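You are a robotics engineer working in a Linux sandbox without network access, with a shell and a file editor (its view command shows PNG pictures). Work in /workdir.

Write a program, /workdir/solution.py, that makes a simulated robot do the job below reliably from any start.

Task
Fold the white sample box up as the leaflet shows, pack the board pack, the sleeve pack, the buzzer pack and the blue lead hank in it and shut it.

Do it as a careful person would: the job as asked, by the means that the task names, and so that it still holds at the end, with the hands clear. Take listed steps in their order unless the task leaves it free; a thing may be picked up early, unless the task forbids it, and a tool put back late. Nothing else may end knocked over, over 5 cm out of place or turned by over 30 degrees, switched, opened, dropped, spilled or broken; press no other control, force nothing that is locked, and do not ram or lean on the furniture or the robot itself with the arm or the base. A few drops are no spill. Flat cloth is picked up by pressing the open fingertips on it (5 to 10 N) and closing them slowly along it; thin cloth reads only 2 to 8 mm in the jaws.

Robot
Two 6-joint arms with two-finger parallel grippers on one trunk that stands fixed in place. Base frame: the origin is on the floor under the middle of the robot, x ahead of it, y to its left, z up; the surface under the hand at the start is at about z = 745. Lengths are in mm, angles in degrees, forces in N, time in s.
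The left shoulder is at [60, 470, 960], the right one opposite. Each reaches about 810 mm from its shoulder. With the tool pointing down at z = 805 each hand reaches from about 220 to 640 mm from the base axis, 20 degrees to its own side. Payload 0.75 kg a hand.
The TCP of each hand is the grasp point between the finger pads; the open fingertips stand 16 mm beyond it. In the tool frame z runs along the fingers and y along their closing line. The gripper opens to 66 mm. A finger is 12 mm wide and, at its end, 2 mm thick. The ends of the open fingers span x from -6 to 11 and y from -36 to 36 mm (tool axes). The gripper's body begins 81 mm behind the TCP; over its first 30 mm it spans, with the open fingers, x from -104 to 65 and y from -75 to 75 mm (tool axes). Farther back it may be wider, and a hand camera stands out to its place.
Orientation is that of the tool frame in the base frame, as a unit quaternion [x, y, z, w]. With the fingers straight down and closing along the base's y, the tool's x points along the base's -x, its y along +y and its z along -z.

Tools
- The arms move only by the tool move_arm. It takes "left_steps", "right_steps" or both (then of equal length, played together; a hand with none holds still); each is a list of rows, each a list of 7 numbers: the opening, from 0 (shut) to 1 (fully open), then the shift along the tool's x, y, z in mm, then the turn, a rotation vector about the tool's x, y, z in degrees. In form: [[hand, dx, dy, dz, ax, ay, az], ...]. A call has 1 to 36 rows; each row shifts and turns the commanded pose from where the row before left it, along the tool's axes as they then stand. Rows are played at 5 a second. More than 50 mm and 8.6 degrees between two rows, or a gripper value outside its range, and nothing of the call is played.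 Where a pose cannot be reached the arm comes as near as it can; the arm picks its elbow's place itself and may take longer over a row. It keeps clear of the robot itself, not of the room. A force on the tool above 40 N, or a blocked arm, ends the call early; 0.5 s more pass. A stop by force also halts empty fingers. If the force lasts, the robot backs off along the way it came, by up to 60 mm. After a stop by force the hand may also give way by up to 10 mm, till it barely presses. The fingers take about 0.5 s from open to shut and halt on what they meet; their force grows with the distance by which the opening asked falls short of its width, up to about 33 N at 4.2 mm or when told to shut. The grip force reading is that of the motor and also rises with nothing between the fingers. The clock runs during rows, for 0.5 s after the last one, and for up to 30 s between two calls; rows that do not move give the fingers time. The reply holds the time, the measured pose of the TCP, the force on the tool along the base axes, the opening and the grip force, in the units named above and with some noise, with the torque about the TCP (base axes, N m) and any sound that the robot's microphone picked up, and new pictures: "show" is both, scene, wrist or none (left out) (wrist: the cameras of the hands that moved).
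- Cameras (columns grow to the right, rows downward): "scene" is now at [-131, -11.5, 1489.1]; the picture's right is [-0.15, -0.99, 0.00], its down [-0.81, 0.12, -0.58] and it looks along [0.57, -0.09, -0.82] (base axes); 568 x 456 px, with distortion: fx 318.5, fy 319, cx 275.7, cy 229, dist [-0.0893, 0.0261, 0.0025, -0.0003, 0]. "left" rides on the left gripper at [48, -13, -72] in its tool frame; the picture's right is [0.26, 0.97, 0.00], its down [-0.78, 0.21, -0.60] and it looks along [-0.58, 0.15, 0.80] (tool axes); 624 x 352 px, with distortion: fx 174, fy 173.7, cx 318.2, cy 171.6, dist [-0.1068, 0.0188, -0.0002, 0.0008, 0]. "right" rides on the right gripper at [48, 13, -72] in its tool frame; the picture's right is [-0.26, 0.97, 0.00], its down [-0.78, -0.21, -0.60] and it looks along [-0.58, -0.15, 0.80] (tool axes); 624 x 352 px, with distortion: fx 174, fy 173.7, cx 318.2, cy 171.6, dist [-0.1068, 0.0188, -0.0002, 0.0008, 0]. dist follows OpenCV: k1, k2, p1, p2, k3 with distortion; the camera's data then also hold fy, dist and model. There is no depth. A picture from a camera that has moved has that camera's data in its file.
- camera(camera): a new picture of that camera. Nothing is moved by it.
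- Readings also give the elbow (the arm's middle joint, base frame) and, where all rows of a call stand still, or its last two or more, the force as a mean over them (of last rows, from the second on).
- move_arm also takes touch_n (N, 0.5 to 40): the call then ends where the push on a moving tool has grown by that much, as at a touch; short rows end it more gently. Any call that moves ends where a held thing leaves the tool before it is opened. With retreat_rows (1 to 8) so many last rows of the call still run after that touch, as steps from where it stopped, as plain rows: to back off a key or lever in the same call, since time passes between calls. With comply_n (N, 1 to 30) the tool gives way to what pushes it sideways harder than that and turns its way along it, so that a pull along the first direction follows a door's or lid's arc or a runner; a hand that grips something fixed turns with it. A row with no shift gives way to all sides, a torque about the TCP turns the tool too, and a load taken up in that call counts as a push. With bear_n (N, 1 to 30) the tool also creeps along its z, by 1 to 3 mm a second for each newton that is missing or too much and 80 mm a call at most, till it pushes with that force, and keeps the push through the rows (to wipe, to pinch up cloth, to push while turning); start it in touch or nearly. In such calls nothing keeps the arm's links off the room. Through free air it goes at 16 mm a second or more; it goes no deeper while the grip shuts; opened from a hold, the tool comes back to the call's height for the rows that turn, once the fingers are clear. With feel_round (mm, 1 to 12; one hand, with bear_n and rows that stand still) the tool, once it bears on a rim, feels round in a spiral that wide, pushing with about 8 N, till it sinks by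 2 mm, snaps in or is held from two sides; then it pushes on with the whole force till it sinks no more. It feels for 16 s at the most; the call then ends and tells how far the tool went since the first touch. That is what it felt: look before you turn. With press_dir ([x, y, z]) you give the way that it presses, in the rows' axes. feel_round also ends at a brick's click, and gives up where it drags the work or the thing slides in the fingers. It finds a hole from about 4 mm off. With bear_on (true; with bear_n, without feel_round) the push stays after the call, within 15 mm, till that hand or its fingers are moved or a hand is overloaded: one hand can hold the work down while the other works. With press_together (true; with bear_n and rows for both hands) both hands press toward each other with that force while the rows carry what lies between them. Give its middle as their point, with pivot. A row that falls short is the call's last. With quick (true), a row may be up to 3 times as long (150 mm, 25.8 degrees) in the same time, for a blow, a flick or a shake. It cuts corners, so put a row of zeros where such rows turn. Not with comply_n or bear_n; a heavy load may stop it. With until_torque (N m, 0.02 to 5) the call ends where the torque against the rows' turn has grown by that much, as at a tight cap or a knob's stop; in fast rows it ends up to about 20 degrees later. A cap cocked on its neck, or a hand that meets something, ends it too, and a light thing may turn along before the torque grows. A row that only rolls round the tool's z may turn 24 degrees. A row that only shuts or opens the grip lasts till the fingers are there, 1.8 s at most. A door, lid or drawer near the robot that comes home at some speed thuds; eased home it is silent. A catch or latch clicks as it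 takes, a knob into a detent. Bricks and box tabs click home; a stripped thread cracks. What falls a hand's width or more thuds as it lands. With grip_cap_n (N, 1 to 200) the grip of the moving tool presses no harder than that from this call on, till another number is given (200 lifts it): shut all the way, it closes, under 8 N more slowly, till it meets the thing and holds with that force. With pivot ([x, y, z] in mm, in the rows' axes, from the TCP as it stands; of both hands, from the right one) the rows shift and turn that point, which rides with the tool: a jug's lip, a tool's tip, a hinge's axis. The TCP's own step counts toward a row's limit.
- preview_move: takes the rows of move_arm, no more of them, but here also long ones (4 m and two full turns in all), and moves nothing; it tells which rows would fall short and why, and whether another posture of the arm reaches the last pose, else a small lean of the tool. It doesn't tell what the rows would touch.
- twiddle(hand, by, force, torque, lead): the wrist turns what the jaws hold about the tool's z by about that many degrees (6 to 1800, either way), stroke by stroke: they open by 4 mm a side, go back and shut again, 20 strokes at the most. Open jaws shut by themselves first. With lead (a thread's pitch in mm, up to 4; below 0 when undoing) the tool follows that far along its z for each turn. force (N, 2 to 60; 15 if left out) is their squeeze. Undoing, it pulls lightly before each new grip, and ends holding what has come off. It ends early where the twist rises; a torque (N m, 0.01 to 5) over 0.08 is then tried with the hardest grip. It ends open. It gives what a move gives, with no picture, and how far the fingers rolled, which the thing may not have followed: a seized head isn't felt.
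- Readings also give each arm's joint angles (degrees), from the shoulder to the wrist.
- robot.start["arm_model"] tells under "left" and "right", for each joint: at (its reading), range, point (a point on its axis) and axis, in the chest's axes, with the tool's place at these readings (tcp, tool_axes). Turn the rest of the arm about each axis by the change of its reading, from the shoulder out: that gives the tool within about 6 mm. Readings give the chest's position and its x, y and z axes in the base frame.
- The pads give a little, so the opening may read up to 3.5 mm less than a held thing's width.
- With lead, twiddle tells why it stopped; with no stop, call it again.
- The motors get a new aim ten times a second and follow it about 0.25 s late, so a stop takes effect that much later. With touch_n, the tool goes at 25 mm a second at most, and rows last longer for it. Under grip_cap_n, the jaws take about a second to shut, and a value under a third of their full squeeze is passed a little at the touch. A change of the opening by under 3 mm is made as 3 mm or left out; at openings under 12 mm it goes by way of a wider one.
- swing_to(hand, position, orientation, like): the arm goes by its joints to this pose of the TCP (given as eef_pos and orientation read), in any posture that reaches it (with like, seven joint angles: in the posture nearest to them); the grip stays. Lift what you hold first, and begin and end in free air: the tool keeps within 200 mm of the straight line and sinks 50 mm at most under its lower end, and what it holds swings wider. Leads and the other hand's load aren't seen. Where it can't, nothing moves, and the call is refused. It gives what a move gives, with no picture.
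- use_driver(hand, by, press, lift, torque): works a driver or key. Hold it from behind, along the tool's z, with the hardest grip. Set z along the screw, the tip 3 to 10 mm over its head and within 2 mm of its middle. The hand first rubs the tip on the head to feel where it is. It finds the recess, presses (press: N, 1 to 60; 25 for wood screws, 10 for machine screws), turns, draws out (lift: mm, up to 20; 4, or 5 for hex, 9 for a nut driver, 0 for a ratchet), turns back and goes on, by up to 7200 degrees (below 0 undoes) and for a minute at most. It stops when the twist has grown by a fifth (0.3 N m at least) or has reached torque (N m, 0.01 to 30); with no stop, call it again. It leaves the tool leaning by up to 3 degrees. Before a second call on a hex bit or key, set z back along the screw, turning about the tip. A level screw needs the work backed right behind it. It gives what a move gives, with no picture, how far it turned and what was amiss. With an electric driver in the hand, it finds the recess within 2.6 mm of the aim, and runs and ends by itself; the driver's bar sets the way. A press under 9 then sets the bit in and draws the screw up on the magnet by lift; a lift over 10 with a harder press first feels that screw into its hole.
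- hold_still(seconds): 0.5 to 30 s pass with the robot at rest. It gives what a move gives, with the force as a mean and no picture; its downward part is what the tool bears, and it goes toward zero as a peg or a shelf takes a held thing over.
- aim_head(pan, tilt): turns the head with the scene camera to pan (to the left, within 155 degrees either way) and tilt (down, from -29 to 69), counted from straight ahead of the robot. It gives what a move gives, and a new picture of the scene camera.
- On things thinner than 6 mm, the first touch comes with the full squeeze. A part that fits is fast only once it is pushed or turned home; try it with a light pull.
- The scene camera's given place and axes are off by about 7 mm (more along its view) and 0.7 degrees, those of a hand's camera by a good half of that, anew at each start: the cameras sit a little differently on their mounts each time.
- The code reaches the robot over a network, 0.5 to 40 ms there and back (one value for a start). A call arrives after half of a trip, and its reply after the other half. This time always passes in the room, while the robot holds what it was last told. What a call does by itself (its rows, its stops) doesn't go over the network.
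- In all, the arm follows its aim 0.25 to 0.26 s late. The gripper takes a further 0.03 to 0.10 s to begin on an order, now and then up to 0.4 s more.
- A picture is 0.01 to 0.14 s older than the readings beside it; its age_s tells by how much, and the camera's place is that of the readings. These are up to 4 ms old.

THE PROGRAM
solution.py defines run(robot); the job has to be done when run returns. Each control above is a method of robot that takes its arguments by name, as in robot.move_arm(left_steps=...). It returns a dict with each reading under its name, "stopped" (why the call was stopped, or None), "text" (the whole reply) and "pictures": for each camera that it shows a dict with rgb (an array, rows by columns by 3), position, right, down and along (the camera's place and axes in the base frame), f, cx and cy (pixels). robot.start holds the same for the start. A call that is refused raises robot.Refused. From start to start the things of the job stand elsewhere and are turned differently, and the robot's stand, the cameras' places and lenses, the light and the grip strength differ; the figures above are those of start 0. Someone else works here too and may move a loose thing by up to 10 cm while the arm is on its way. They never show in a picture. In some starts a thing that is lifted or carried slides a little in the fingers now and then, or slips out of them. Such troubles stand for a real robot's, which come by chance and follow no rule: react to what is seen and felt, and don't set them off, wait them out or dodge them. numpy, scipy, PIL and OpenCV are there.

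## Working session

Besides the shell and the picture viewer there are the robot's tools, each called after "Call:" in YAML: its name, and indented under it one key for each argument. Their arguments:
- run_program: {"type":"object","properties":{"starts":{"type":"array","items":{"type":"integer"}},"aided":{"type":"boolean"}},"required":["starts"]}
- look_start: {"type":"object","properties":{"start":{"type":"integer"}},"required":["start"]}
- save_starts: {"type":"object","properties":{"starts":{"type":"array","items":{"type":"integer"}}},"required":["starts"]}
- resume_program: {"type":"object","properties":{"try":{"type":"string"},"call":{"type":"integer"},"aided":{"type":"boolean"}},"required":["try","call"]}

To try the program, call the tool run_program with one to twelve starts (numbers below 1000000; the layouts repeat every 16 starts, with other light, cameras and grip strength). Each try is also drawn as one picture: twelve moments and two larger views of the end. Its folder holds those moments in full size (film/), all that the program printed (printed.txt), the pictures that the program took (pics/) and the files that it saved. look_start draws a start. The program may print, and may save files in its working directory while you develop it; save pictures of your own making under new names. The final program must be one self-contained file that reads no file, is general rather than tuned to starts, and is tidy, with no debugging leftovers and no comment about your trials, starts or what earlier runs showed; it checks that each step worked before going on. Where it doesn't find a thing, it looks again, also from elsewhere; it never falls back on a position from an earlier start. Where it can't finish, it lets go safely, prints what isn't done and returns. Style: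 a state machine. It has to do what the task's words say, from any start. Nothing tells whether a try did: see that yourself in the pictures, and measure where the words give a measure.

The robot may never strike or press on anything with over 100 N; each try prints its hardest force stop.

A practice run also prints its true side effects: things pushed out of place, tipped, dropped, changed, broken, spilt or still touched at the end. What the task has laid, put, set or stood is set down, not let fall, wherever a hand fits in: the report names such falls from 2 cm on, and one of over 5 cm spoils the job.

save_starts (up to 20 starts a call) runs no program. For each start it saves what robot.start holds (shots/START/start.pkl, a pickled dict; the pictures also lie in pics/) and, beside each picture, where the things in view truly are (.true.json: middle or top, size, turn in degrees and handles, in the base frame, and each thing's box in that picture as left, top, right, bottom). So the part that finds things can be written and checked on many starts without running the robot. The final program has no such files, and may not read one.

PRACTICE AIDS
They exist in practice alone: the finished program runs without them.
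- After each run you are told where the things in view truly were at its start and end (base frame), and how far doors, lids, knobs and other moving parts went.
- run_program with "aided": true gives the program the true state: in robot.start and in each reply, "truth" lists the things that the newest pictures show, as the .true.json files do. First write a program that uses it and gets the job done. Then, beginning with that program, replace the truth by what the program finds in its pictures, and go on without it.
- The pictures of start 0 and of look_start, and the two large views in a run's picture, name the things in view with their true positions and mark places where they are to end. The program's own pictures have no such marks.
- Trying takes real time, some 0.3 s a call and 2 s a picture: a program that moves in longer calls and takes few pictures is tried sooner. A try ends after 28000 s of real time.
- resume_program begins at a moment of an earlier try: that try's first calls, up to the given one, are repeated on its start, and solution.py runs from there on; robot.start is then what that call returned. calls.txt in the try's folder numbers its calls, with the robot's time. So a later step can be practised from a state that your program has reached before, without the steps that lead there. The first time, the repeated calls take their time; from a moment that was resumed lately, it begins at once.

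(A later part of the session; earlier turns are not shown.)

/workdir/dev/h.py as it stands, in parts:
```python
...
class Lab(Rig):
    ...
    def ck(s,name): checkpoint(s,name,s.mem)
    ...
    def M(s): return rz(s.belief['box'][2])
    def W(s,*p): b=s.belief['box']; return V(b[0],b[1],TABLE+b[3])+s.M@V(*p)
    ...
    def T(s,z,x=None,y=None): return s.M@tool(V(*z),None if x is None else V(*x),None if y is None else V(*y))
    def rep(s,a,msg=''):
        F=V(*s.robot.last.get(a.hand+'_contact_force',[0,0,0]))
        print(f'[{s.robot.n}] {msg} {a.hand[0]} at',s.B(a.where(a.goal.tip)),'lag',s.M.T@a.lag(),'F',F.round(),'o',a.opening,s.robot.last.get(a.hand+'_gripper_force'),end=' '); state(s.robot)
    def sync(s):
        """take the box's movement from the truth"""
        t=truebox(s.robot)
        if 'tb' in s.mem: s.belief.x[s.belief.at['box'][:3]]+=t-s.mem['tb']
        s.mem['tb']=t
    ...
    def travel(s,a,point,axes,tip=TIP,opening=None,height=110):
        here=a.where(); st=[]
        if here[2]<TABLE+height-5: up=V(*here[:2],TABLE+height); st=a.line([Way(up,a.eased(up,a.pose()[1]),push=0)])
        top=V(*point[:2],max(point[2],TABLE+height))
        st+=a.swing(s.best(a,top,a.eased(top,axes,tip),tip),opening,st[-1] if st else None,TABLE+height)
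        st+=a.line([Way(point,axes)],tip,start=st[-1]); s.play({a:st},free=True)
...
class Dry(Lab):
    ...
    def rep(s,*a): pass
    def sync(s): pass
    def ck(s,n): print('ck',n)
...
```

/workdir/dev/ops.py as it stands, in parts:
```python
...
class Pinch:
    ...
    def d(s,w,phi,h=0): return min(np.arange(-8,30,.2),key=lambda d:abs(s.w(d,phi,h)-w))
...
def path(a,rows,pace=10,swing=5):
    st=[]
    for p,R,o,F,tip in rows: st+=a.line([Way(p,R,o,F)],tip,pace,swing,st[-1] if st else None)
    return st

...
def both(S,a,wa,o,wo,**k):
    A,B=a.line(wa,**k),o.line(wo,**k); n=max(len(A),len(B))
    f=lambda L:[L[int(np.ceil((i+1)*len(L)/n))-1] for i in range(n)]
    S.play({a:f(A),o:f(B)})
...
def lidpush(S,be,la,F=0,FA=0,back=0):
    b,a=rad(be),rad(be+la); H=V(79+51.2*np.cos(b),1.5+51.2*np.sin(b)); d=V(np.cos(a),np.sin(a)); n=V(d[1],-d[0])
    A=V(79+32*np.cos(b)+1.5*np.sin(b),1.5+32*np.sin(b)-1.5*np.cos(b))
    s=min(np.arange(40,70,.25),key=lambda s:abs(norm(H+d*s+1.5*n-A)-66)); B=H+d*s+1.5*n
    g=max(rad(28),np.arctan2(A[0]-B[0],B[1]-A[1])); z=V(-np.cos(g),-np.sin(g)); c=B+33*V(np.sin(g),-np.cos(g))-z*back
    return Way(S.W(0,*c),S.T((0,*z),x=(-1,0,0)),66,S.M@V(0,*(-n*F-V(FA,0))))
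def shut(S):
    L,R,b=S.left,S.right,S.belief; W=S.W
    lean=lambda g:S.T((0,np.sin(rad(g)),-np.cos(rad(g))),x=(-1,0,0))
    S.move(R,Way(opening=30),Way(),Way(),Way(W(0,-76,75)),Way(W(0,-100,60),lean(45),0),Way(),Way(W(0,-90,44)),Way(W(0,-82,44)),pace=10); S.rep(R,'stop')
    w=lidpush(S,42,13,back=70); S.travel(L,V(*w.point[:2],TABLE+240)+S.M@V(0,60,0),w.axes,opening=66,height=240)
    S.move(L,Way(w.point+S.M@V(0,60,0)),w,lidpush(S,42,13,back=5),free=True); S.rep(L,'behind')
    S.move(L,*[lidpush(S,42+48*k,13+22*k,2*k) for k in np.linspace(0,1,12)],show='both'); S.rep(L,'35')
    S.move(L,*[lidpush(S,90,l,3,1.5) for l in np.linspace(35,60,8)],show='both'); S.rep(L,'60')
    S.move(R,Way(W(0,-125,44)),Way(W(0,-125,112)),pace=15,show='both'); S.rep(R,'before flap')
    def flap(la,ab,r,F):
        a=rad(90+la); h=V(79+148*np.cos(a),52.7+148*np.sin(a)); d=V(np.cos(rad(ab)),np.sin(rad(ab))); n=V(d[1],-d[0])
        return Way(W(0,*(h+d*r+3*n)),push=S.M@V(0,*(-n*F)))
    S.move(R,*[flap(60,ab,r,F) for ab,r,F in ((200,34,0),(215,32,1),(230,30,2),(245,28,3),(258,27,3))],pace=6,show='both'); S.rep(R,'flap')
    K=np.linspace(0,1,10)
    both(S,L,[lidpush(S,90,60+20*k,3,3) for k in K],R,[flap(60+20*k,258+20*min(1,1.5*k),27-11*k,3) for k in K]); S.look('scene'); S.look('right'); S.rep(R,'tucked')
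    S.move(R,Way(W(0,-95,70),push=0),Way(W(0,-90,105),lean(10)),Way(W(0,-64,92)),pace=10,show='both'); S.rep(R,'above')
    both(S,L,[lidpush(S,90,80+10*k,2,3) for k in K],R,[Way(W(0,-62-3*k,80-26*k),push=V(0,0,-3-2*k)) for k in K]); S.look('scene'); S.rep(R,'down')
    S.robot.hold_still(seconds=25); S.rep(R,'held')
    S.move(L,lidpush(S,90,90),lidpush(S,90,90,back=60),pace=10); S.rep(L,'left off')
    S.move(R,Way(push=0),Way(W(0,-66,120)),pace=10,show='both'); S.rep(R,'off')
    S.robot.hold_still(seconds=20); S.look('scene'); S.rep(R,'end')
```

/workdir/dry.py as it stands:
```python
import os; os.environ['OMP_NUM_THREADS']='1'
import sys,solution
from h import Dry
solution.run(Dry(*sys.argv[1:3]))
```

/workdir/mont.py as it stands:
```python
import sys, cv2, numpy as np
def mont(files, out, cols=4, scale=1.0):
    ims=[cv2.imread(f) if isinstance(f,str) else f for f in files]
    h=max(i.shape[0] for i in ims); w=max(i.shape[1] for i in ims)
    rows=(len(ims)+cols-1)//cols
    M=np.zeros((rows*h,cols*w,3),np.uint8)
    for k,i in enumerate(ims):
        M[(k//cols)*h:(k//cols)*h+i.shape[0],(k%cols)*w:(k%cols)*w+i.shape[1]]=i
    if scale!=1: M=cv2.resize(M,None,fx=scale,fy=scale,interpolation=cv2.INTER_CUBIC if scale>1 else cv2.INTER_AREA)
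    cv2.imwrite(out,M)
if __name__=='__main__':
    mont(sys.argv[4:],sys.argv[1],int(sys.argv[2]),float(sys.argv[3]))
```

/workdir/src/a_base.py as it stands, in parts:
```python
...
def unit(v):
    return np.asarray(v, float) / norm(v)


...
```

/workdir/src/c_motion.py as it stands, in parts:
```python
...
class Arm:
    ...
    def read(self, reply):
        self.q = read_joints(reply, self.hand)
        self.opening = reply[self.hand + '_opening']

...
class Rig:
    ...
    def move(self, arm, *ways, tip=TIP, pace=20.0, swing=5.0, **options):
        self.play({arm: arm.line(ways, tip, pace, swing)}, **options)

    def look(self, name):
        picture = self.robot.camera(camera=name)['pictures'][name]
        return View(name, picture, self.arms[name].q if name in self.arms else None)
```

```bash
cd /workdir && cat src/c_motion.py
```

```text
# ---------------------------------------------------------------- moving the soft arms

TCP, TIP, JAW = V(0, 0, 0), V(0, 0, 16), 66.0
SAG = rad([0, .114, .101, .124, .327, 0])           # per N m of weight
PLAY = rad([.156, .467, .183, .136, .203, .167])    # by which friction holds a joint back
PLAY_LOADED = rad([0, .08, .069, .175, .021, 0])    # more of it, per N m of load
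STIFFNESS = V(70, 265, 227, 78, 37, 10)             # N m / rad

READY = rad([45, 20, 80, 0, 70, 0])

Way = namedtuple('Way', 'point axes opening push', defaults=(None,) * 4)
Step = namedtuple('Step', 'q opening push tip')


class Arm:
    """An arm's state, and the rows that take it along a way in spite of its sag and friction."""

    def __init__(self, hand, belief, reply):
        self.hand, self.belief = hand, belief
        self.read(reply)
        self.goal = Step(self.q, JAW, np.zeros(3), TCP)
        self.lean, self.command, self.doubt = np.zeros(6), self.aim(self.goal, 0), 1.0

    def read(self, reply):
        self.q = read_joints(reply, self.hand)
        self.opening = reply[self.hand + '_opening']

    def pose(self, q=None):
        return forward(self.hand, (self.q if q is None else q) + self.belief[self.hand + ' joints'])

    def where(self, tip=TIP):
        p, R = self.pose()
        return p + R @ tip

    def lag(self):
        """From where the working point is to where it should be."""
        p, R = self.pose(self.goal.q)
        return p + R @ self.goal.tip - self.where(self.goal.tip)

    def solve(self, point, axes, tip=TIP, near=None):
        """The joint readings that put `tip` at a point, or None."""
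        error = self.belief[self.hand + ' joints']
        q = inverse(self.hand, point - axes @ tip, axes, (self.goal.q if near is None else near) + error)
        return None if q is None or (q - error < LOW).any() or (q - error > HIGH).any() else q - error

    def eased(self, point, axes, tip=TIP):
        """The axes, leant away from the shoulder as little as brings the point within easy reach."""
        across = unit(np.cross(point - shoulder(self.hand), EZ))
        for lean in rad(np.arange(0, 80, 3)):
            R = turn(across * lean) @ axes
            q = self.solve(point, R, tip, READY)
            if q is not None and q[2] > rad(30) and q[1] < rad(65):
                return R
        raise Trouble(f'the {self.hand} arm does not reach {np.round(point)}')

    def give(self, step):
        """How far the joints yield under a step's push."""
        p, R, points, axes = chain(self.hand, step.q)
        return np.cross(axes, p + R @ step.tip - points) @ step.push * 1e-3 / STIFFNESS

    def aim(self, step, lean):
        """The pose to command so that the arm comes to rest at a step, pushing as it says."""
        p, R, points, axes = chain(self.hand, step.q)
        weight = np.zeros(6)
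        for mass, centre, n in ((1.0, (points[0] + points[2]) / 2, 2), (0.9, (points[2] + points[3]) / 2, 4),
                                (0.9, points[3] + R[:, 2] * 90, 6)):
            weight[:n] += 9.81e-3 * mass * (np.cross(centre - points[:n], -EZ) * axes[:n]).sum(1)
        give = self.give(step)
        friction = PLAY + PLAY_LOADED * np.abs(weight - give * STIFFNESS)
        return forward(self.hand, step.q - SAG * weight + friction * lean + give)

    def rows(self, steps):
        rows = []
        for step in steps:
            self.lean = np.clip(self.lean + (step.q - self.goal.q + 0.4 * self.give(step)) / rad(0.06), -1, 1)
            self.goal = step
            (p0, R0), (p1, R1) = self.command, self.aim(step, self.lean)
            shift, twist = R0.T @ (p1 - p0), rotvec(R0.T @ R1)
            k = min(1, 49.5 / (norm(shift) + 1e-9), rad(8.5) / (norm(twist) + 1e-9))
            rows.append(np.r_[step.opening / JAW, k * shift, deg(k * twist)].tolist())
            self.command = p0 + R0 @ shift * k, R0 @ turn(twist * k)
        return rows

    def learn(self, gain):
        """At rest in free air: infer from where the arm is what command it is following."""
        (p0, R0), (p1, R1) = self.command, self.aim(self.goal._replace(q=self.q), self.lean)
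        self.command = p0 + gain * (p1 - p0), R0 @ turn(gain * rotvec(R0.T @ R1))

    def line(self, ways, tip=TIP, pace=20.0, swing=5.0, start=None):
        """Steps along straight lines through the ways; what a way leaves out stays as it was."""
        last, steps = start or self.goal, []
        p, R = self.pose(last.q)
        p = p + R @ tip
        for way in ways:
            point = p if way.point is None else way.point
            axes = R if way.axes is None else way.axes
            opening = last.opening if way.opening is None else way.opening
            push = last.push if way.push is None else way.push * np.ones(3)
            twist, before = rotvec(R.T @ axes), last.push
            n = int(max(1, np.ceil(norm(point - p) / pace - 0.01), np.ceil(deg(norm(twist)) / swing - 0.01)))
            for k in np.arange(1, n + 1) / n:
                q = self.solve(p + (point - p) * k, R @ turn(twist * k), tip, last.q)
                if q is None or np.abs(q - last.q).max() > rad(40):
                    raise Trouble(f'the {self.hand} arm does not reach {np.round(point)}')
                last = Step(q, opening, before + (push - before) * k, tip)
                steps.append(last)
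            p, R = point, axes
        return steps

    def swing(self, q, opening=None, start=None, floor=TABLE):
        """Steps straight through joint space, raised wherever the fingertips would pass under `floor`."""
        last = start or self.goal
        opening = last.opening if opening is None else opening
        poses = [self.pose(last.q + (q - last.q) * k) for k in np.linspace(0, 1, 13)]
        need = [max(norm(b[0] - a[0]) / 36, deg(norm(rotvec(a[1].T @ b[1]))) / 7.2) for a, b in zip(poses, poses[1:])]
        n = int(max(1, np.ceil(12 * max(need)), np.ceil(np.abs(q - last.q).max() / rad(10))))
        floor = min(floor, *[(p + R @ TIP)[2] for p, R in (poses[0], poses[-1])])
        steps = []
        for k in np.arange(1, n + 1) / n:
            between = last.q + (q - last.q) * k
            p, R = self.pose(between)
            raised = self.solve(p + EZ * max(0, floor - (p + R @ TIP)[2]), R, TCP, between)
            steps.append(Step(between if raised is None else raised, opening, np.zeros(3), TIP))
        return steps


class Rig:
    """Both arms and the cameras."""

    def __init__(self, robot):
        self.robot, self.belief = robot, Belief()
        self.arms = {hand: Arm(hand, self.belief, robot.start) for hand in SIDE}
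        self.left, self.right = self.arms.values()
        self.heard = ''

    def play(self, plans, free=False, **options):
        """Play steps, given for one arm or both; `free` says that they end touching nothing."""
        n = max(map(len, plans.values()))
        plans = {arm: steps + steps[-1:] * (n - len(steps)) for arm, steps in plans.items()}
        for i in range(0, n, 36):
            reply = self.robot.move_arm(**{arm.hand + '_steps': arm.rows(steps[i:i + 36])
                                           for arm, steps in plans.items()}, **options)
            for arm in self.arms.values():
                arm.read(reply)
            self.heard += str(reply.get('heard') or '')
            short = [key for key in reply if 'out of reach' in key]
            if reply['stopped'] or short:
                for arm in plans:
                    arm.goal = arm.goal._replace(q=arm.q, push=np.zeros(3))
                    arm.learn(1)
                    arm.doubt = 1.0
                raise Trouble(f'a move ended early: {reply["stopped"] or reply[short[0]]}')
        for arm in plans if free else ():
            arm.learn(arm.doubt)
            arm.doubt = max(0.3, arm.doubt / (1 + arm.doubt))

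    def move(self, arm, *ways, tip=TIP, pace=20.0, swing=5.0, **options):
        self.play({arm: arm.line(ways, tip, pace, swing)}, **options)

    def look(self, name):
        picture = self.robot.camera(camera=name)['pictures'][name]
        return View(name, picture, self.arms[name].q if name in self.arms else None)
```

Call:
resume_program:
  try: "038_start9"
  call: 158
  aided: true

```text
start 9: the program ran to its end; ended at 654 s after 19 calls; force stops 0; side effects: none; picture: runs/039_start9/film.png
truly, at the start (base frame, mm): white sample box middle [397.0, 111.0, 746.0], turned 10.0 degrees; board pack middle [413.0, -224.0, 755.0], turned -66.0 degrees; white sample box inside top [397.0, 112.0, 748.0], turned 10.0 degrees; sleeve pack middle [294.0, -170.0, 754.0], turned -55.0 degrees; buzzer pack middle [607.0, -235.0, 754.0], turned 80.0 degrees; blue lead hank middle [438.0, -137.0, 755.0], turned 149.0 degrees; white sample box left side middle [287.0, 90.0, 746.0], turned to -0.0 degrees (shut 90.0, open 0.0); white sample box left front ear middle [306.0, -13.0, 746.0], turned to -0.0 degrees (shut 90.0, open 0.0); white sample box left back ear middle [268.0, 193.0, 746.0], turned to 0.0 degrees (shut 90.0, open 0.0); white sample box front wall middle [416.0, 8.0, 746.0], turned to -0.0 degrees (shut 90.0, open 0.0); white sample box wall top middle [421.0, -21.0, 746.0], turned to -0.0 degrees (shut 90.0, open 0.0); white sample box inner wall middle [426.0, -49.0, 746.0], turned to -0.0 degrees (shut 90.0, open 0.0); white sample box back wall middle [378.0, 214.0, 746.0], turned to -0.0 degrees (shut 90.0, open 0.0); white sample box right side middle [507.0, 131.0, 746.0], turned to -0.0 degrees (shut 90.0,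 open 0.0); white sample box left lid wing middle [260.0, 296.0, 746.0], turned to 0.0 degrees (shut 90.0, open 0.0); white sample box right front ear middle [526.0, 28.0, 746.0], turned to -0.0 degrees (shut 90.0, open 0.0)
truly, at the end (base frame, mm): white sample box middle [389.0, 12.0, 747.0], turned -8.0 degrees; board pack middle [413.0, -224.0, 755.0], turned -66.0 degrees; sleeve pack middle [294.0, -170.0, 754.0], turned -55.0 degrees; buzzer pack middle [607.0, -235.0, 754.0], turned 80.0 degrees; blue lead hank middle [438.0, -137.0, 755.0], turned 149.0 degrees; white sample box lid flap middle [380.0, -53.0, 817.0], turned to 89.9 degrees (shut 90.0, open 0.0); white sample box lid middle [391.0, 23.0, 818.0], turned to 78.2 degrees (shut 90.0, open 0.0); white sample box back wall middle [401.0, 92.0, 772.0], turned to 86.0 degrees (shut 90.0, open 0.0); white sample box wall top middle [379.0, -64.0, 797.0], turned to 95.0 degrees (shut 90.0, open 0.0); white sample box inner wall middle [379.0, -60.0, 772.0], turned to 84.9 degrees (shut 90.0, open 0.0); white sample box front wall middle [378.0, -67.0, 772.0], turned to 89.5 degrees (shut 90.0, open 0.0); white sample box left lid wing middle [308.0, 26.0, 800.0], turned to 87.9 degrees (shut 90.0, open 0.0); white sample box left side middle [304.0, 24.0, 772.0], turned to 89.8 degrees (shut 90.0, open 0.0); leaflet middle [725.0, 61.0, 878.0], turned -87.0 degrees
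truly, parts that move: white sample box left side turns from 90 (shut) to 0 (open) degrees: -0 at the start, -0 to 89.8 on the way, 89.8 at the end; white sample box left front ear turns from 90 (shut) to 0 (open) degrees: -0 at the start, -0 to 89.6 on the way, 89.6 at the end; white sample box left back ear turns from 90 (shut) to 0 (open) degrees: 0 at the start, 0 to 86.7 on the way, 86.5 at the end; white sample box front wall turns from 90 (shut) to 0 (open) degrees: -0 at the start, -0 to 90.5 on the way, 89.5 at the end; white sample box wall top turns from 90 (shut) to 0 (open) degrees: -0 at the start, -0 to 95.2 on the way, 95 at the end; white sample box inner wall turns from 90 (shut) to 0 (open) degrees: -0 at the start, -0 to 98.6 on the way, 84.9 at the end; white sample box back wall turns from 90 (shut) to 0 (open) degrees: -0 at the start, -0 to 90.5 on the way, 86 at the end; white sample box right side turns from 90 (shut) to 0 (open) degrees: -0 at the start, -0 to 89.9 on the way, 89.8 at the end
p?=53.2
[163] 60 l at [-1.6 58.1 54.3] lag [ 1.6 -0.9  2.6] F [ 1.  6. -6.] o 65.9 0.0 | box [393.0, 35.0, 746.0] -4.0 0 ls=89.7 lfe?=89.6 lbe?=86.5 fw=90.5 top=80.9 in=98.2 bw=90.5 rs?=89.8 lw=88.7 rfe?=89.6 rbe=90.1 lid=61.3 rw=87.8 flap=52.9
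[164] before flap r at [   1.  -125.6  111.6] lag [-1.   0.6  0.4] F [ 0.  0. -8.] o 0.0 19.2 | box [390.0, 28.0, 746.0] -4.0 0 ls=89.7 lfe?=89.6 lbe?=86.5 fw=89.5 top=80.8 in=98.3 bw=90.5 rs=89.8 lw=88.7 rfe?=89.6 rbe?=90.1 lid=57.1 rw?=87.8 flap=52.9
[165] flap r at [ -0.4 -57.2 101. ] lag [ 0.4 -0.5 -0.1] F [ -7. -12.   4.] o 0.0 19.2 | box [390.0, 23.0, 746.0] -5.0 0 ls=89.7 lfe?=89.6 lbe?=86.5 fw=89.5 top=80.8 in=98.3 bw=90.5 rs?=89.8 lw=88.7 rfe?=89.6 rbe?=90.1 lid=49.3 rw?=87.8 flap=118.4
[168] tucked r at [ -6.  -64.1  61.5] lag [ 6.  -3.4  0.7] F [0. 0. 0.] o 0.0 None | box [388.0, 18.0, 746.0] -7.0 0 ls=89.7 lfe?=89.6 lbe?=86.5 fw=89.5 top=80.8 in=98.3 bw=90.5 rs?=89.8 lw=88.7 rfe?=89.6 rbe?=90.1 lid=68.4 rw?=87.8 flap=131.4
[169] above r at [  0.2 -63.8  93.4] lag [-0.2 -0.2 -1.4] F [-12. -16.  -0.] o 0.0 19.0 | box [387.0, 19.0, 746.0] -7.0 0 ls=89.7 lfe?=89.6 lbe?=86.5 fw=89.5 top=80.8 in=98.3 bw=90.0 rs?=89.8 lw=88.7 rfe?=89.6 rbe?=90.1 lid=73.2 rw?=87.8 flap=94.8
[171] down r at [  3.5 -55.5  87.5] lag [ -3.5  -9.5 -33.5] F [0. 0. 0.] o 0.0 None | box [388.0, 18.0, 746.0] -7.0 0 ls=89.7 lfe?=89.6 lbe?=86.5 fw=89.4 top=95.1 in=85.3 bw=86.0 rs?=89.8 lw=88.5 rfe?=89.6 rbe?=90.1 lid=78.3 rw?=87.8 flap=89.7
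[172] held r at [  3.5 -55.5  87.5] lag [ -3.5  -9.5 -33.5] F [-5. -6. 31.] o 0.0 18.9 | box [391.0, 17.0, 746.0] -8.0 0 ls=89.8 lfe?=89.6 lbe?=86.5 fw=89.4 top=95.2 in=84.8 bw=86.0 rs?=89.8 lw=88.0 rfe?=89.6 rbe?=90.1 lid=78.3 rw?=87.8 flap=89.7
[173] left off l at [  0.   68.9 100.3] lag [-0.  -1.   0.6] F [  9. -10.  -5.] o 65.9 0.1 | box [391.0, 17.0, 746.0] -8.0 0 ls=89.8 lfe?=89.6 lbe?=86.5 fw=89.4 top=95.2 in=84.8 bw=85.8 rs?=89.8 lw=87.9 rfe?=89.6 rbe?=90.1 lid=78.4 rw?=87.8 flap=89.6
[174] off r at [  1.3 -66.9 120.1] lag [-1.3  0.9 -0.1] F [ 0. -0. -7.] o 0.0 18.5 | box [389.0, 12.0, 747.0] -8.0 0 ls=89.8 lfe?=89.6 lbe?=86.5 fw=89.5 top=95.0 in=84.9 bw=86.0 rs?=89.8 lw=87.9 rfe?=89.6 rbe?=90.1 lid=78.2 rw?=87.8 flap=89.9
[176] end r at [  1.3 -66.9 120.1] lag [-1.3  0.9 -0.1] F [0. 0. 0.] o 0.0 None | box [389.0, 12.0, 747.0] -8.0 0 ls=89.8 lfe?=89.6 lbe?=86.5 fw=89.5 top=95.0 in=84.9 bw=86.0 rs?=89.8 lw=87.9 rfe?=89.6 rbe?=90.1 lid=78.2 rw?=87.8 flap=89.9
== checkpoint shut: call 177 t=654.5
```

```bash
cd /workdir && cat runs/039_start9/printed.txt | head -5; ls runs/039_start9/pics; cat show.py; SC=120,60,300 python3 show.py 039 4 0.8
```

```text
resumed /workdir/runs/038_start9/ck.pkl flap
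[159] stop r at [ -1.1 -80.8  44.6] lag [ 1.1 -1.2 -0.6] F [-9. -9.  6.] o 0.0 19.4 | box [392.0, 37.0, 746.0] -5.0 0 ls=89.7 lfe=89.6 lbe?=86.1 fw=89.5 top=80.9 in=98.2 bw?=42.3 rs=89.8 lw=88.7 rfe?=89.6 rbe?=88.0 lid=13.1 rw=85.4 flap=53.2
[161] behind l at [  1.7 165.1  47.7] lag [-1.7 -0.1 -1.3] F [-9.  3.  6.] o 65.9 0.1 | box [393.0, 39.0, 746.0] -5.0 0 ls?=89.7 lfe=89.6 lbe=86.5 fw=89.5 top=80.9 in=98.2 bw=45.2 rs?=89.8 lw=88.7 rfe?=89.6 rbe=87.9 lid=13.4 rw=85.4 flap?=53.2
[162] 35 l at [ 0.  68.1 62.9] lag [-0.  -0.1  1.2] F [-8.  9.  7.] o 65.9 0.0 | box [393.0, 38.0, 747.0] -5.0 1 ls=89.7 lfe?=89.6 lbe?=86.5 fw=90.5 top=80.9 in=98.2 bw=90.5 rs=89.8 lw=88.7 rfe?=89.6 rbe=90.1 lid=37.5 rw=85.3 flap?=53.2
[163] 60 l at [-1.6 58.1 54.3] lag [ 1.6 -0.9  2.6] F [ 1.  6. -6.] o 65.9 0.0 | box [393.0, 35.0, 746.0] -4.0 0 ls=89.7 lfe?=89.6 lbe?=86.5 fw=90.5 top=80.9 in=98.2 bw=90.5 rs?=89.8 lw=88.7 rfe?=89.6 rbe=90.1 lid=61.3 rw=87.8 flap=52.9
207_left.json
207_left.png
207_scene.json
207_scene.png
208_left.json
208_left.png
208_scene.json
208_scene.png
209_right.json
209_right.png
209_scene.json
209_scene.png
210_right.json
210_right.png
210_scene.json
210_scene.png
212_scene.json
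212_scene.png
213_right.json
213_right.png
214_right.json
214_right.png
214_scene.json
214_scene.png
216_scene.json
216_scene.png
219_right.json
219_right.png
219_scene.json
219_scene.png
221_scene.json
221_scene.png
import sys,glob,cv2,numpy as np,os
from mont import mont
# show.py run [cols] [scale] [filter...]   ; crop hand cams to the middle with CROP env
d=sorted(glob.glob(f'runs/{sys.argv[1]}*'))[-1] if not os.path.isdir(sys.argv[1]) else sys.argv[1]
cols=int(sys.argv[2]); sc=float(sys.argv[3]); sel=sys.argv[4:]
fs=[f for f in sorted(glob.glob(d+'/pics/*.png')) if not os.path.basename(f).startswith('000')]
if sel:
    if sel[0].startswith('-') : fs=fs[int(sel[0]):]
    elif ':' in sel[0]: a,b=sel[0].split(':'); fs=fs[int(a or 0):int(b) if b else None]
    else: fs=[f for f in fs if any(s in os.path.basename(f) for s in sel)]
ims=[]
for f in fs:
    im=cv2.imread(f)
    if 'scene' in f:
        x0,y0,w=map(int,os.environ.get('SC','110,90,312').split(',')); h=int(w*352/624)
        im=cv2.resize(im[y0:y0+h,x0:x0+w],(624,352),interpolation=cv2.INTER_CUBIC)
    elif 'CROP' in os.environ:
        x0,y0,w=map(int,os.environ['CROP'].split(',')); h=int(w*352/624)
        im=cv2.resize(im[y0:y0+h,x0:x0+w],(624,352),interpolation=cv2.INTER_CUBIC)
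    cv2.putText(im,os.path.basename(f)[:-4],(4,345),0,.7,(0,255,255),2); ims.append(im)
mont(ims,'v/a.png',cols,sc); print(d,len(fs))
runs/039_start9 16
```

View /workdir/v/a.png

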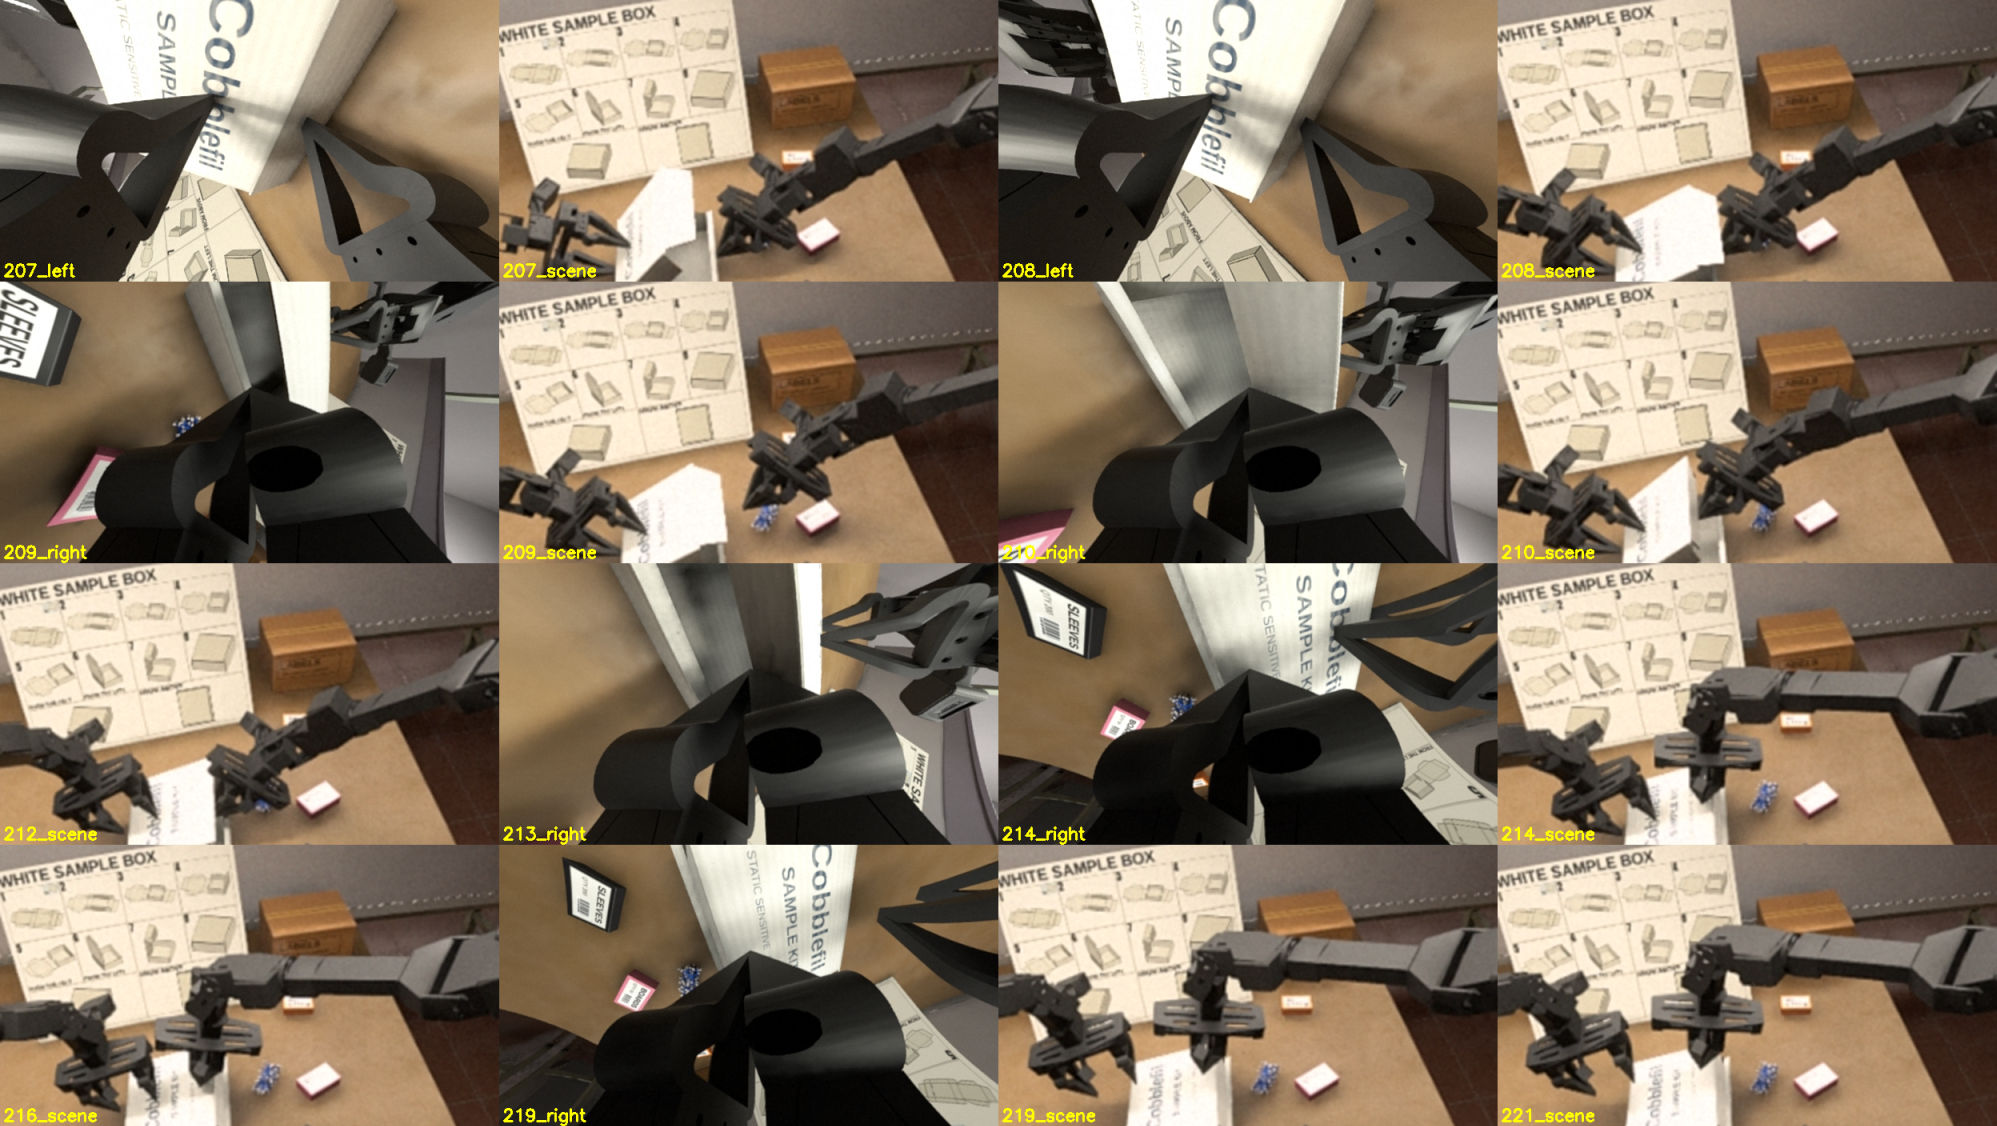

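```bash
cd /workdir && python3 - <<'E'
s=open('dev/ops.py').read()
i=s.index('def shut(S):')
s=s[:i]+'''def corner(S,la,fl,r=28,u=22,F=0,D=0,up=0,w=None,g=None):
    a=rad(89+la); d=V(np.cos(a),np.sin(a)); H=V(80,52.7)+148*d; U=H-d*u+1.5*V(d[1],-d[0])+V(0,up)
    e=V(np.cos(a+rad(fl)),np.sin(a+rad(fl))); n=V(e[1],-e[0]); Lo=H+e*r+1.5*n
    if w is not None: Lo=U-w*V(np.cos(rad(g)),np.sin(rad(g)))
    y=unit(U-Lo); return Way(S.W(0,*(U+Lo)/2),S.T((0,y[1],-y[0]),x=(-1,0,0)),min(66,norm(U-Lo)),S.M@V(0,*(-n*F-V(0,D))))
def shut(S):
    L,R,b=S.left,S.right,S.belief; W=S.W
    lean=lambda g:S.T((0,np.sin(rad(g)),-np.cos(rad(g))),x=(-1,0,0))
    S.move(R,Way(opening=30),Way(),Way(),Way(W(0,-76,75)),Way(W(0,-100,60),lean(45),0),Way(),Way(W(0,-90,38)),Way(W(0,-82,38)),pace=10); S.rep(R,'stop')
    w=lidpush(S,42,13,back=70); S.travel(L,V(*w.point[:2],TABLE+240)+S.M@V(0,60,0),w.axes,opening=66,height=240)
    S.move(L,Way(w.point+S.M@V(0,60,0)),w,lidpush(S,42,13,back=5),free=True); S.rep(L,'behind')
    S.move(L,*[lidpush(S,42+48*k,13+22*k,2*k) for k in np.linspace(0,1,12)],*[lidpush(S,90,l,3,1.5*(68-l)/33) for l in np.linspace(35,68,10)],show='scene'); S.rep(L,'68')
    w=corner(S,68,0,up=40,w=66,g=0)
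    S.move(R,Way(W(0,-130,42)),Way(W(0,-135,140),lean(20)),w,pace=15,show='both'); S.rep(R,'before flap')
    S.move(R,corner(S,72,0,w=66,g=0,D=1),pace=8,show='both'); S.rep(R,'on lid')
    K=np.linspace(0,1,10)
    both(S,R,[corner(S,72,50+60*k,F=7*k,D=1.5) for k in K],L,[lidpush(S,90,68,1,6*k) for k in K]); S.look('scene'); S.rep(R,'flap'); S.rep(L)
    S.move(R,*[corner(S,72+6.5*k,110-6*k,F=7,D=1.5) for k in K[::2]],show='both'); S.rep(R,'tucked')
    both(S,R,[corner(S,79+2*k,0,w=38+10*k,g=35*(1-k),D=2) for k in K],L,[lidpush(S,90,68,0,6-4*k) for k in K]); S.look('scene'); S.rep(R,'in')
    S.move(R,*[corner(S,81+9*k,0,w=48,g=0,D=2+6*k) for k in K],show='both'); S.rep(R,'down')
    S.robot.hold_still(seconds=25); S.rep(R,'held')
    S.move(L,lidpush(S,90,68),lidpush(S,90,68,back=60),pace=10,show='scene'); S.rep(L,'left off')
    S.move(R,Way(push=0),Way(W(0,-100,120)),Way(W(0,-170,120)),pace=10,show='both'); S.rep(R,'off')
    S.robot.hold_still(seconds=30); S.look('scene'); S.rep(R,'end')
'''
open('dev/ops.py','w').write(s)
E
python3 dry.py 038 flap
```

```text
  line [5, 180] {'l rail-flap': 13}
  line [5, 181] {'l rail-flap': 2, 'l cam-lid': 1, 'l mount-lid': 2, 'l body-flap': 1, 'l fore-flap': 3, 'l mount-right wing': 0, 'l rail-lid': 2, 'l body-lid': 2}
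  line [5, 186, 153] {'l rail-lid': 4, 'l mount-right wing': 1, 'l body-flap': 1, 'l fore-flap': 3}
  line [5, 188, 153] {'l rail-lid': 4, 'l mount-right wing': 1, 'l body-flap': 1, 'l fore-flap': 3}
  line [5, 191] {'l rail-lid': 2, 'l mount-right wing': 1, 'l body-flap': 1, 'l fore-flap': 3, 'l mount-flap': 2}
ck shut
```

Call:
resume_program:
  try: "038_start9"
  call: 158
  aided: true

```text
start 9: the program ran to its end; ended at 599 s after 9 calls; force stops 1, the hardest at 42 N; side effects: kit box back is still touched; kit box flap is still touched; picture: runs/040_start9/film.png
truly, at the start (base frame, mm): white sample box middle [397.0, 111.0, 746.0], turned 10.0 degrees; board pack middle [413.0, -224.0, 755.0], turned -66.0 degrees; white sample box inside top [397.0, 112.0, 748.0], turned 10.0 degrees; sleeve pack middle [294.0, -170.0, 754.0], turned -55.0 degrees; buzzer pack middle [607.0, -235.0, 754.0], turned 80.0 degrees; blue lead hank middle [438.0, -137.0, 755.0], turned 149.0 degrees; white sample box left side middle [287.0, 90.0, 746.0], turned to -0.0 degrees (shut 90.0, open 0.0); white sample box left front ear middle [306.0, -13.0, 746.0], turned to -0.0 degrees (shut 90.0, open 0.0); white sample box left back ear middle [268.0, 193.0, 746.0], turned to 0.0 degrees (shut 90.0, open 0.0); white sample box front wall middle [416.0, 8.0, 746.0], turned to -0.0 degrees (shut 90.0, open 0.0); white sample box wall top middle [421.0, -21.0, 746.0], turned to -0.0 degrees (shut 90.0, open 0.0); white sample box inner wall middle [426.0, -49.0, 746.0], turned to -0.0 degrees (shut 90.0, open 0.0); white sample box back wall middle [378.0, 214.0, 746.0], turned to -0.0 degrees (shut 90.0, open 0.0); white sample box right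 side middle [507.0, 131.0, 746.0], turned to -0.0 degrees (shut 90.0, open 0.0); white sample box left lid wing middle [260.0, 296.0, 746.0], turned to 0.0 degrees (shut 90.0, open 0.0); white sample box right front ear middle [526.0, 28.0, 746.0], turned to -0.0 degrees (shut 90.0, open 0.0)
truly, at the end (base frame, mm): white sample box middle [400.0, 38.0, 746.0], turned -2.0 degrees; board pack middle [413.0, -224.0, 755.0], turned -66.0 degrees; white sample box inside top [400.0, 40.0, 748.0], turned -2.0 degrees; sleeve pack middle [294.0, -170.0, 754.0], turned -55.0 degrees; buzzer pack middle [607.0, -235.0, 754.0], turned 80.0 degrees; blue lead hank middle [438.0, -137.0, 755.0], turned 149.0 degrees; white sample box lid flap middle [398.0, -32.0, 817.0], turned to 75.9 degrees (shut 90.0, open 0.0); white sample box back wall middle [403.0, 119.0, 772.0], turned to 86.1 degrees (shut 90.0, open 0.0); white sample box wall top middle [398.0, -38.0, 798.0], turned to 80.4 degrees (shut 90.0, open 0.0); white sample box lid middle [401.0, 49.0, 817.0], turned to 78.9 degrees (shut 90.0, open 0.0); white sample box inner wall middle [398.0, -34.0, 773.0], turned to 98.7 degrees (shut 90.0, open 0.0); white sample box left back ear middle [345.0, 116.0, 772.0], turned to 89.4 degrees (shut 90.0, open 0.0); white sample box front wall middle [398.0, -41.0, 772.0], turned to 89.5 degrees (shut 90.0, open 0.0); white sample box right back ear middle [461.0, 113.0, 772.0], turned to 89.4 degrees (shut 90.0, open 0.0); white sample box right front ear middle [455.0, -39.0, 772.0], turned to 89.6 degrees (shut 90.0, open 0.0); white sample box left lid wing middle [318.0, 44.0, 799.0], turned to 88.4 degrees (shut 90.0, open 0.0)
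truly, parts that move: white sample box left side turns from 90 (shut) to 0 (open) degrees: -0 at the start, -0 to 89.7 on the way, 89.7 at the end; white sample box left front ear turns from 90 (shut) to 0 (open) degrees: -0 at the start, -0 to -0 on the way, -0 at the end; white sample box left back ear turns from 90 (shut) to 0 (open) degrees: 0 at the start, 0 to 90 on the way, 89.4 at the end; white sample box front wall turns from 90 (shut) to 0 (open) degrees: -0 at the start, -0 to 90.7 on the way, 89.5 at the end; white sample box wall top turns from 90 (shut) to 0 (open) degrees: -0 at the start, -0 to 81.9 on the way, 80.4 at the end; white sample box inner wall turns from 90 (shut) to 0 (open) degrees: -0 at the start, -0 to 98.7 on the way, 98.7 at the end; white sample box back wall turns from 90 (shut) to 0 (open) degrees: -0 at the start, -0 to 90.5 on the way, 86.1 at the end; white sample box right side turns from 90 (shut) to 0 (open) degrees: -0 at the start, -0 to 89.8 on the way, 89.8 at the end
resumed /workdir/runs/038_start9/ck.pkl flap
[159] stop r at [  0.1 -81.7  38.4] lag [-0.1 -0.3 -0.4] F [-9. -9.  6.] o 0.0 19.4 | box [392.0, 37.0, 746.0] -5.0 0 ls=89.7 lfe?=89.6 lbe?=86.1 fw=89.5 top=80.9 in=98.2 bw?=42.3 rs=89.8 lw=88.7 rfe=89.6 rbe?=88.0 lid=13.1 rw=85.4 flap=53.2
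[161] behind l at [  0.8 165.4  47.9] lag [-0.8 -0.4 -1.5] F [-9.  3.  6.] o 65.9 0.1 | box [393.0, 38.0, 746.0] -4.0 0 ls?=89.7 lfe?=89.6 lbe=86.4 fw=89.5 top=80.9 in=98.2 bw=44.8 rs?=89.8 lw=88.7 rfe=89.6 rbe=87.9 lid=13.3 rw=85.4 flap?=53.2
[162] 68 l at [-0.8 55.2 51.6] lag [ 0.8 -0.5  2.5] F [ 0.  2. -5.] o 65.8 0.0 | box [393.0, 35.0, 746.0] -4.0 0 ls?=89.7 lfe?=89.6 lbe=90.0 fw=90.5 top=80.9 in=98.2 bw=90.5 rs?=89.8 lw=88.7 rfe=90.0 rbe=90.1 lid=69.2 rw=87.9 flap=52.9
[163] before flap r at [  0.5 -68.5 143.8] lag [-0.5  0.1 -0.5] F [-13. -18.  -3.] o 65.9 0.0 | box [392.0, 31.0, 746.0] -4.0 0 ls=89.7 lfe?=89.6 lbe=90.0 fw?=90.5 top=80.7 in?=98.2 bw=90.5 rs=89.8 lw=88.7 rfe?=90.0 rbe=90.0 lid=67.1 rw=87.8 flap=52.9
[164] on lid r at [  1.5 -72.5  95.6] lag [-1.5  0.8 -0.4] F [2. 3. 7.] o 65.9 0.1 | box [393.0, 31.0, 746.0] -4.0 0 ls?=89.7 lfe?=89.6 lbe=90.0 fw=89.5 top=80.7 in=98.4 bw=90.5 rs?=89.8 lw=88.7 rfe=89.6 rbe=90.0 lid=69.4 rw?=87.8 flap=52.8
[166] flap r at [  7.7 -57.1  86.2] lag [-7.7  7.3 -2.2] F [0. 0. 0.] o 34.0 None | box [399.0, 37.0, 746.0] -2.0 0 ls?=89.7 lfe?=89.6 lbe=89.3 fw=90.7 top=80.6 in=98.5 bw=86.0 rs?=89.8 lw=88.6 rfe=90.9 rbe=89.4 lid=78.5 rw?=87.8 flap=78.1
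[166]  l at [ 1.6 59.4 52.4] lag [-1.6 -4.7  1.6] F [0. 0. 0.] o 65.9 None | box [399.0, 37.0, 746.0] -2.0 0 ls?=89.7 lfe?=89.6 lbe=89.3 fw=90.7 top=80.6 in=98.5 bw=86.0 rs?=89.8 lw=88.6 rfe=90.9 rbe=89.4 lid=78.5 rw?=87.8 flap=78.1
TROUBLE a move ended early: stopped in row 3 (right hand): the force on the tool passed its limit at 42 N (the readings are from after the stop); the commanded pose is now the measured one
[('h.py', 181), ('solution.py', 5), ('ops.py', 187), ('c_motion.py', 159), ('c_motion.py', 153)]
```

```bash
cd /workdir && SC=120,100,300 python3 show.py 040 3 0.8
```

```text
runs/040_start9 8
```

View /workdir/v/a.png

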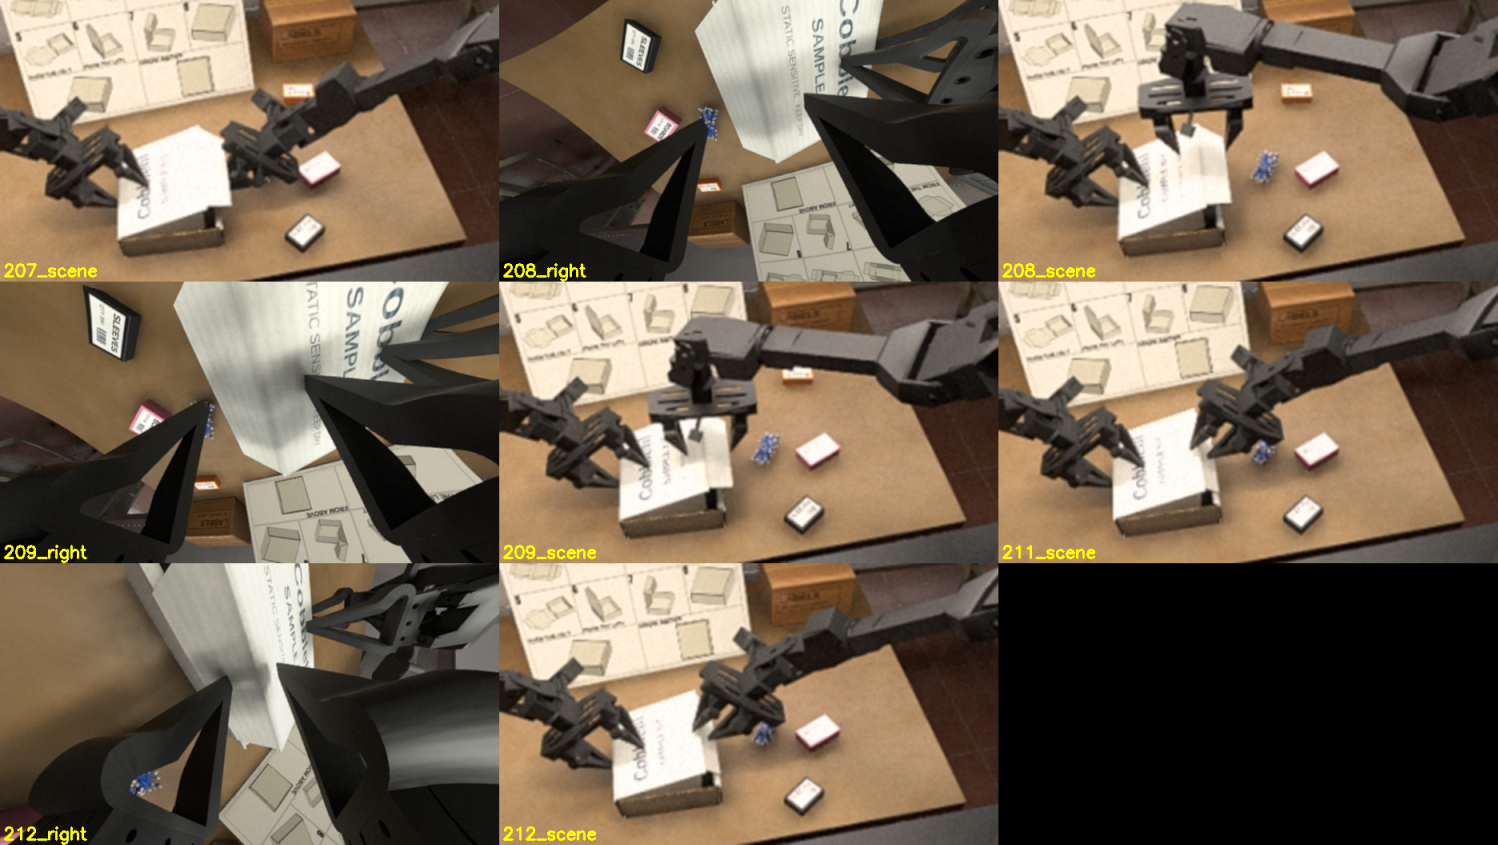

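```bash
cd /workdir && python3 - <<'E'
s=open('dev/ops.py').read()
i=s.index('def corner(S')
s=s[:i]+'''def jaws(S,U,Lo,F=0,D=0,dy=0):
    U,Lo=V(*U),V(*Lo); y=unit(U-Lo); return Way(S.W(0,*(U+Lo)/2+[dy,0]),S.T((0,y[1],-y[0]),x=(-1,0,0)),min(66,norm(U-Lo)),S.M@V(0,F,-D))
def closing(S):
    L,R,b=S.left,S.right,S.belief; W=S.W
    lean=lambda g:S.T((0,np.sin(rad(g)),-np.cos(rad(g))),x=(-1,0,0))
    S.move(R,Way(opening=30),Way(),Way(),Way(W(0,-76,75)),Way(W(0,-100,60),lean(45),0),Way(),Way(W(0,-90,38)),Way(W(0,-82,38)),pace=10); S.rep(R,'stop')
    w=lidpush(S,42,13,back=70); S.travel(L,V(*w.point[:2],TABLE+240)+S.M@V(0,60,0),w.axes,opening=66,height=240)
    S.move(L,Way(w.point+S.M@V(0,60,0)),w,lidpush(S,42,13,back=5),free=True); S.rep(L,'behind')
    S.move(L,*[lidpush(S,42+48*k,13+22*k,2*k) for k in np.linspace(0,1,12)],*[lidpush(S,90,l,3,1.5*(66-l)/31) for l in np.linspace(35,66,10)],show='scene'); S.rep(L,'66')
    S.move(R,Way(W(0,-130,42)),Way(W(0,-135,140),lean(20)),jaws(S,(-38,145),(-104,145)),jaws(S,(-38,106),(-103,95),0,1),pace=15,show='scene'); S.rep(R,'on lid')
def shut(S):
    L,R,b=S.left,S.right,S.belief; W=S.W
    A=S.T((0,-1,-1),x=(-1,0,0))
    S.move(L,Way(W(0,85,80),A,66,0),Way(W(0,100,75),A,0),Way(),Way(W(0,90,46)),Way(W(0,80,46)),pace=8,show='scene'); S.rep(L,'backstop')
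    for U,Lo,F in (((-35,106),(-92,95),0),((-33,106),(-82,92),1),((-30,106),(-74,88),2),((-28,106),(-66,84),4),((-28,106),(-58,81),6)):
        S.move(R,jaws(S,U,Lo,F,.5),pace=4,show='scene'); S.rep(R,'push')
    dy=0
    for k in range(3):
        e=(S.M.T@(R.lag()-L.lag()))[1]-dy; print('err',e,'left lag',S.M.T@L.lag())
        if abs(e)<2: break
        dy+=1.5*e; S.move(R,jaws(S,U,Lo,F,.5,dy),pace=3,show='scene'); S.rep(R,'more')
    for U,Lo in (((-31,96),(-61,71)),((-34,84),(-64,59))):
        S.move(R,jaws(S,U,Lo,F,1,dy),pace=4,show='scene'); S.rep(R,'down')
    S.move(R,jaws(S,(-36,76),(-74,60),2,1.5,dy/2),jaws(S,(-40,70),(-86,64),0,2),jaws(S,(-42,54),(-88,60),0,6),pace=4,show='both'); S.rep(R,'home')
    S.robot.hold_still(seconds=25); S.rep(R,'held')
    S.move(L,Way(W(0,140,70)),pace=10,show='scene'); S.rep(L,'left off')
    S.move(R,Way(push=0),Way(W(0,-100,120)),Way(W(0,-170,120)),pace=10,show='both'); S.rep(R,'off')
    S.robot.hold_still(seconds=30); S.look('scene'); S.rep(R,'end')
'''
open('dev/ops.py','w').write(s)
E
cat > solution.py <<'E'
import sys; sys.path.insert(0,'/workdir/dev')
from ops import *
@guard
def run(S):
    S.sync(); S.set(bw=42); closing(S); S.set(bw=90,lid=66); S.ck('onlid'); shut(S); S.ck('shut')
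E
python3 dry.py 038 flap
```

```text
  line [5, 177] {'l rail-flap': 13}
  line [5, 178] {'l rail-flap': 2, 'l cam-lid': 1, 'l mount-lid': 2, 'l body-flap': 2, 'l fore-flap': 6, 'l mount-right wing': 0, 'l rail-lid': 2, 'l body-lid': 2}
ck onlid
err 0.0 left lag [0. 0. 0.]
ck shut
```

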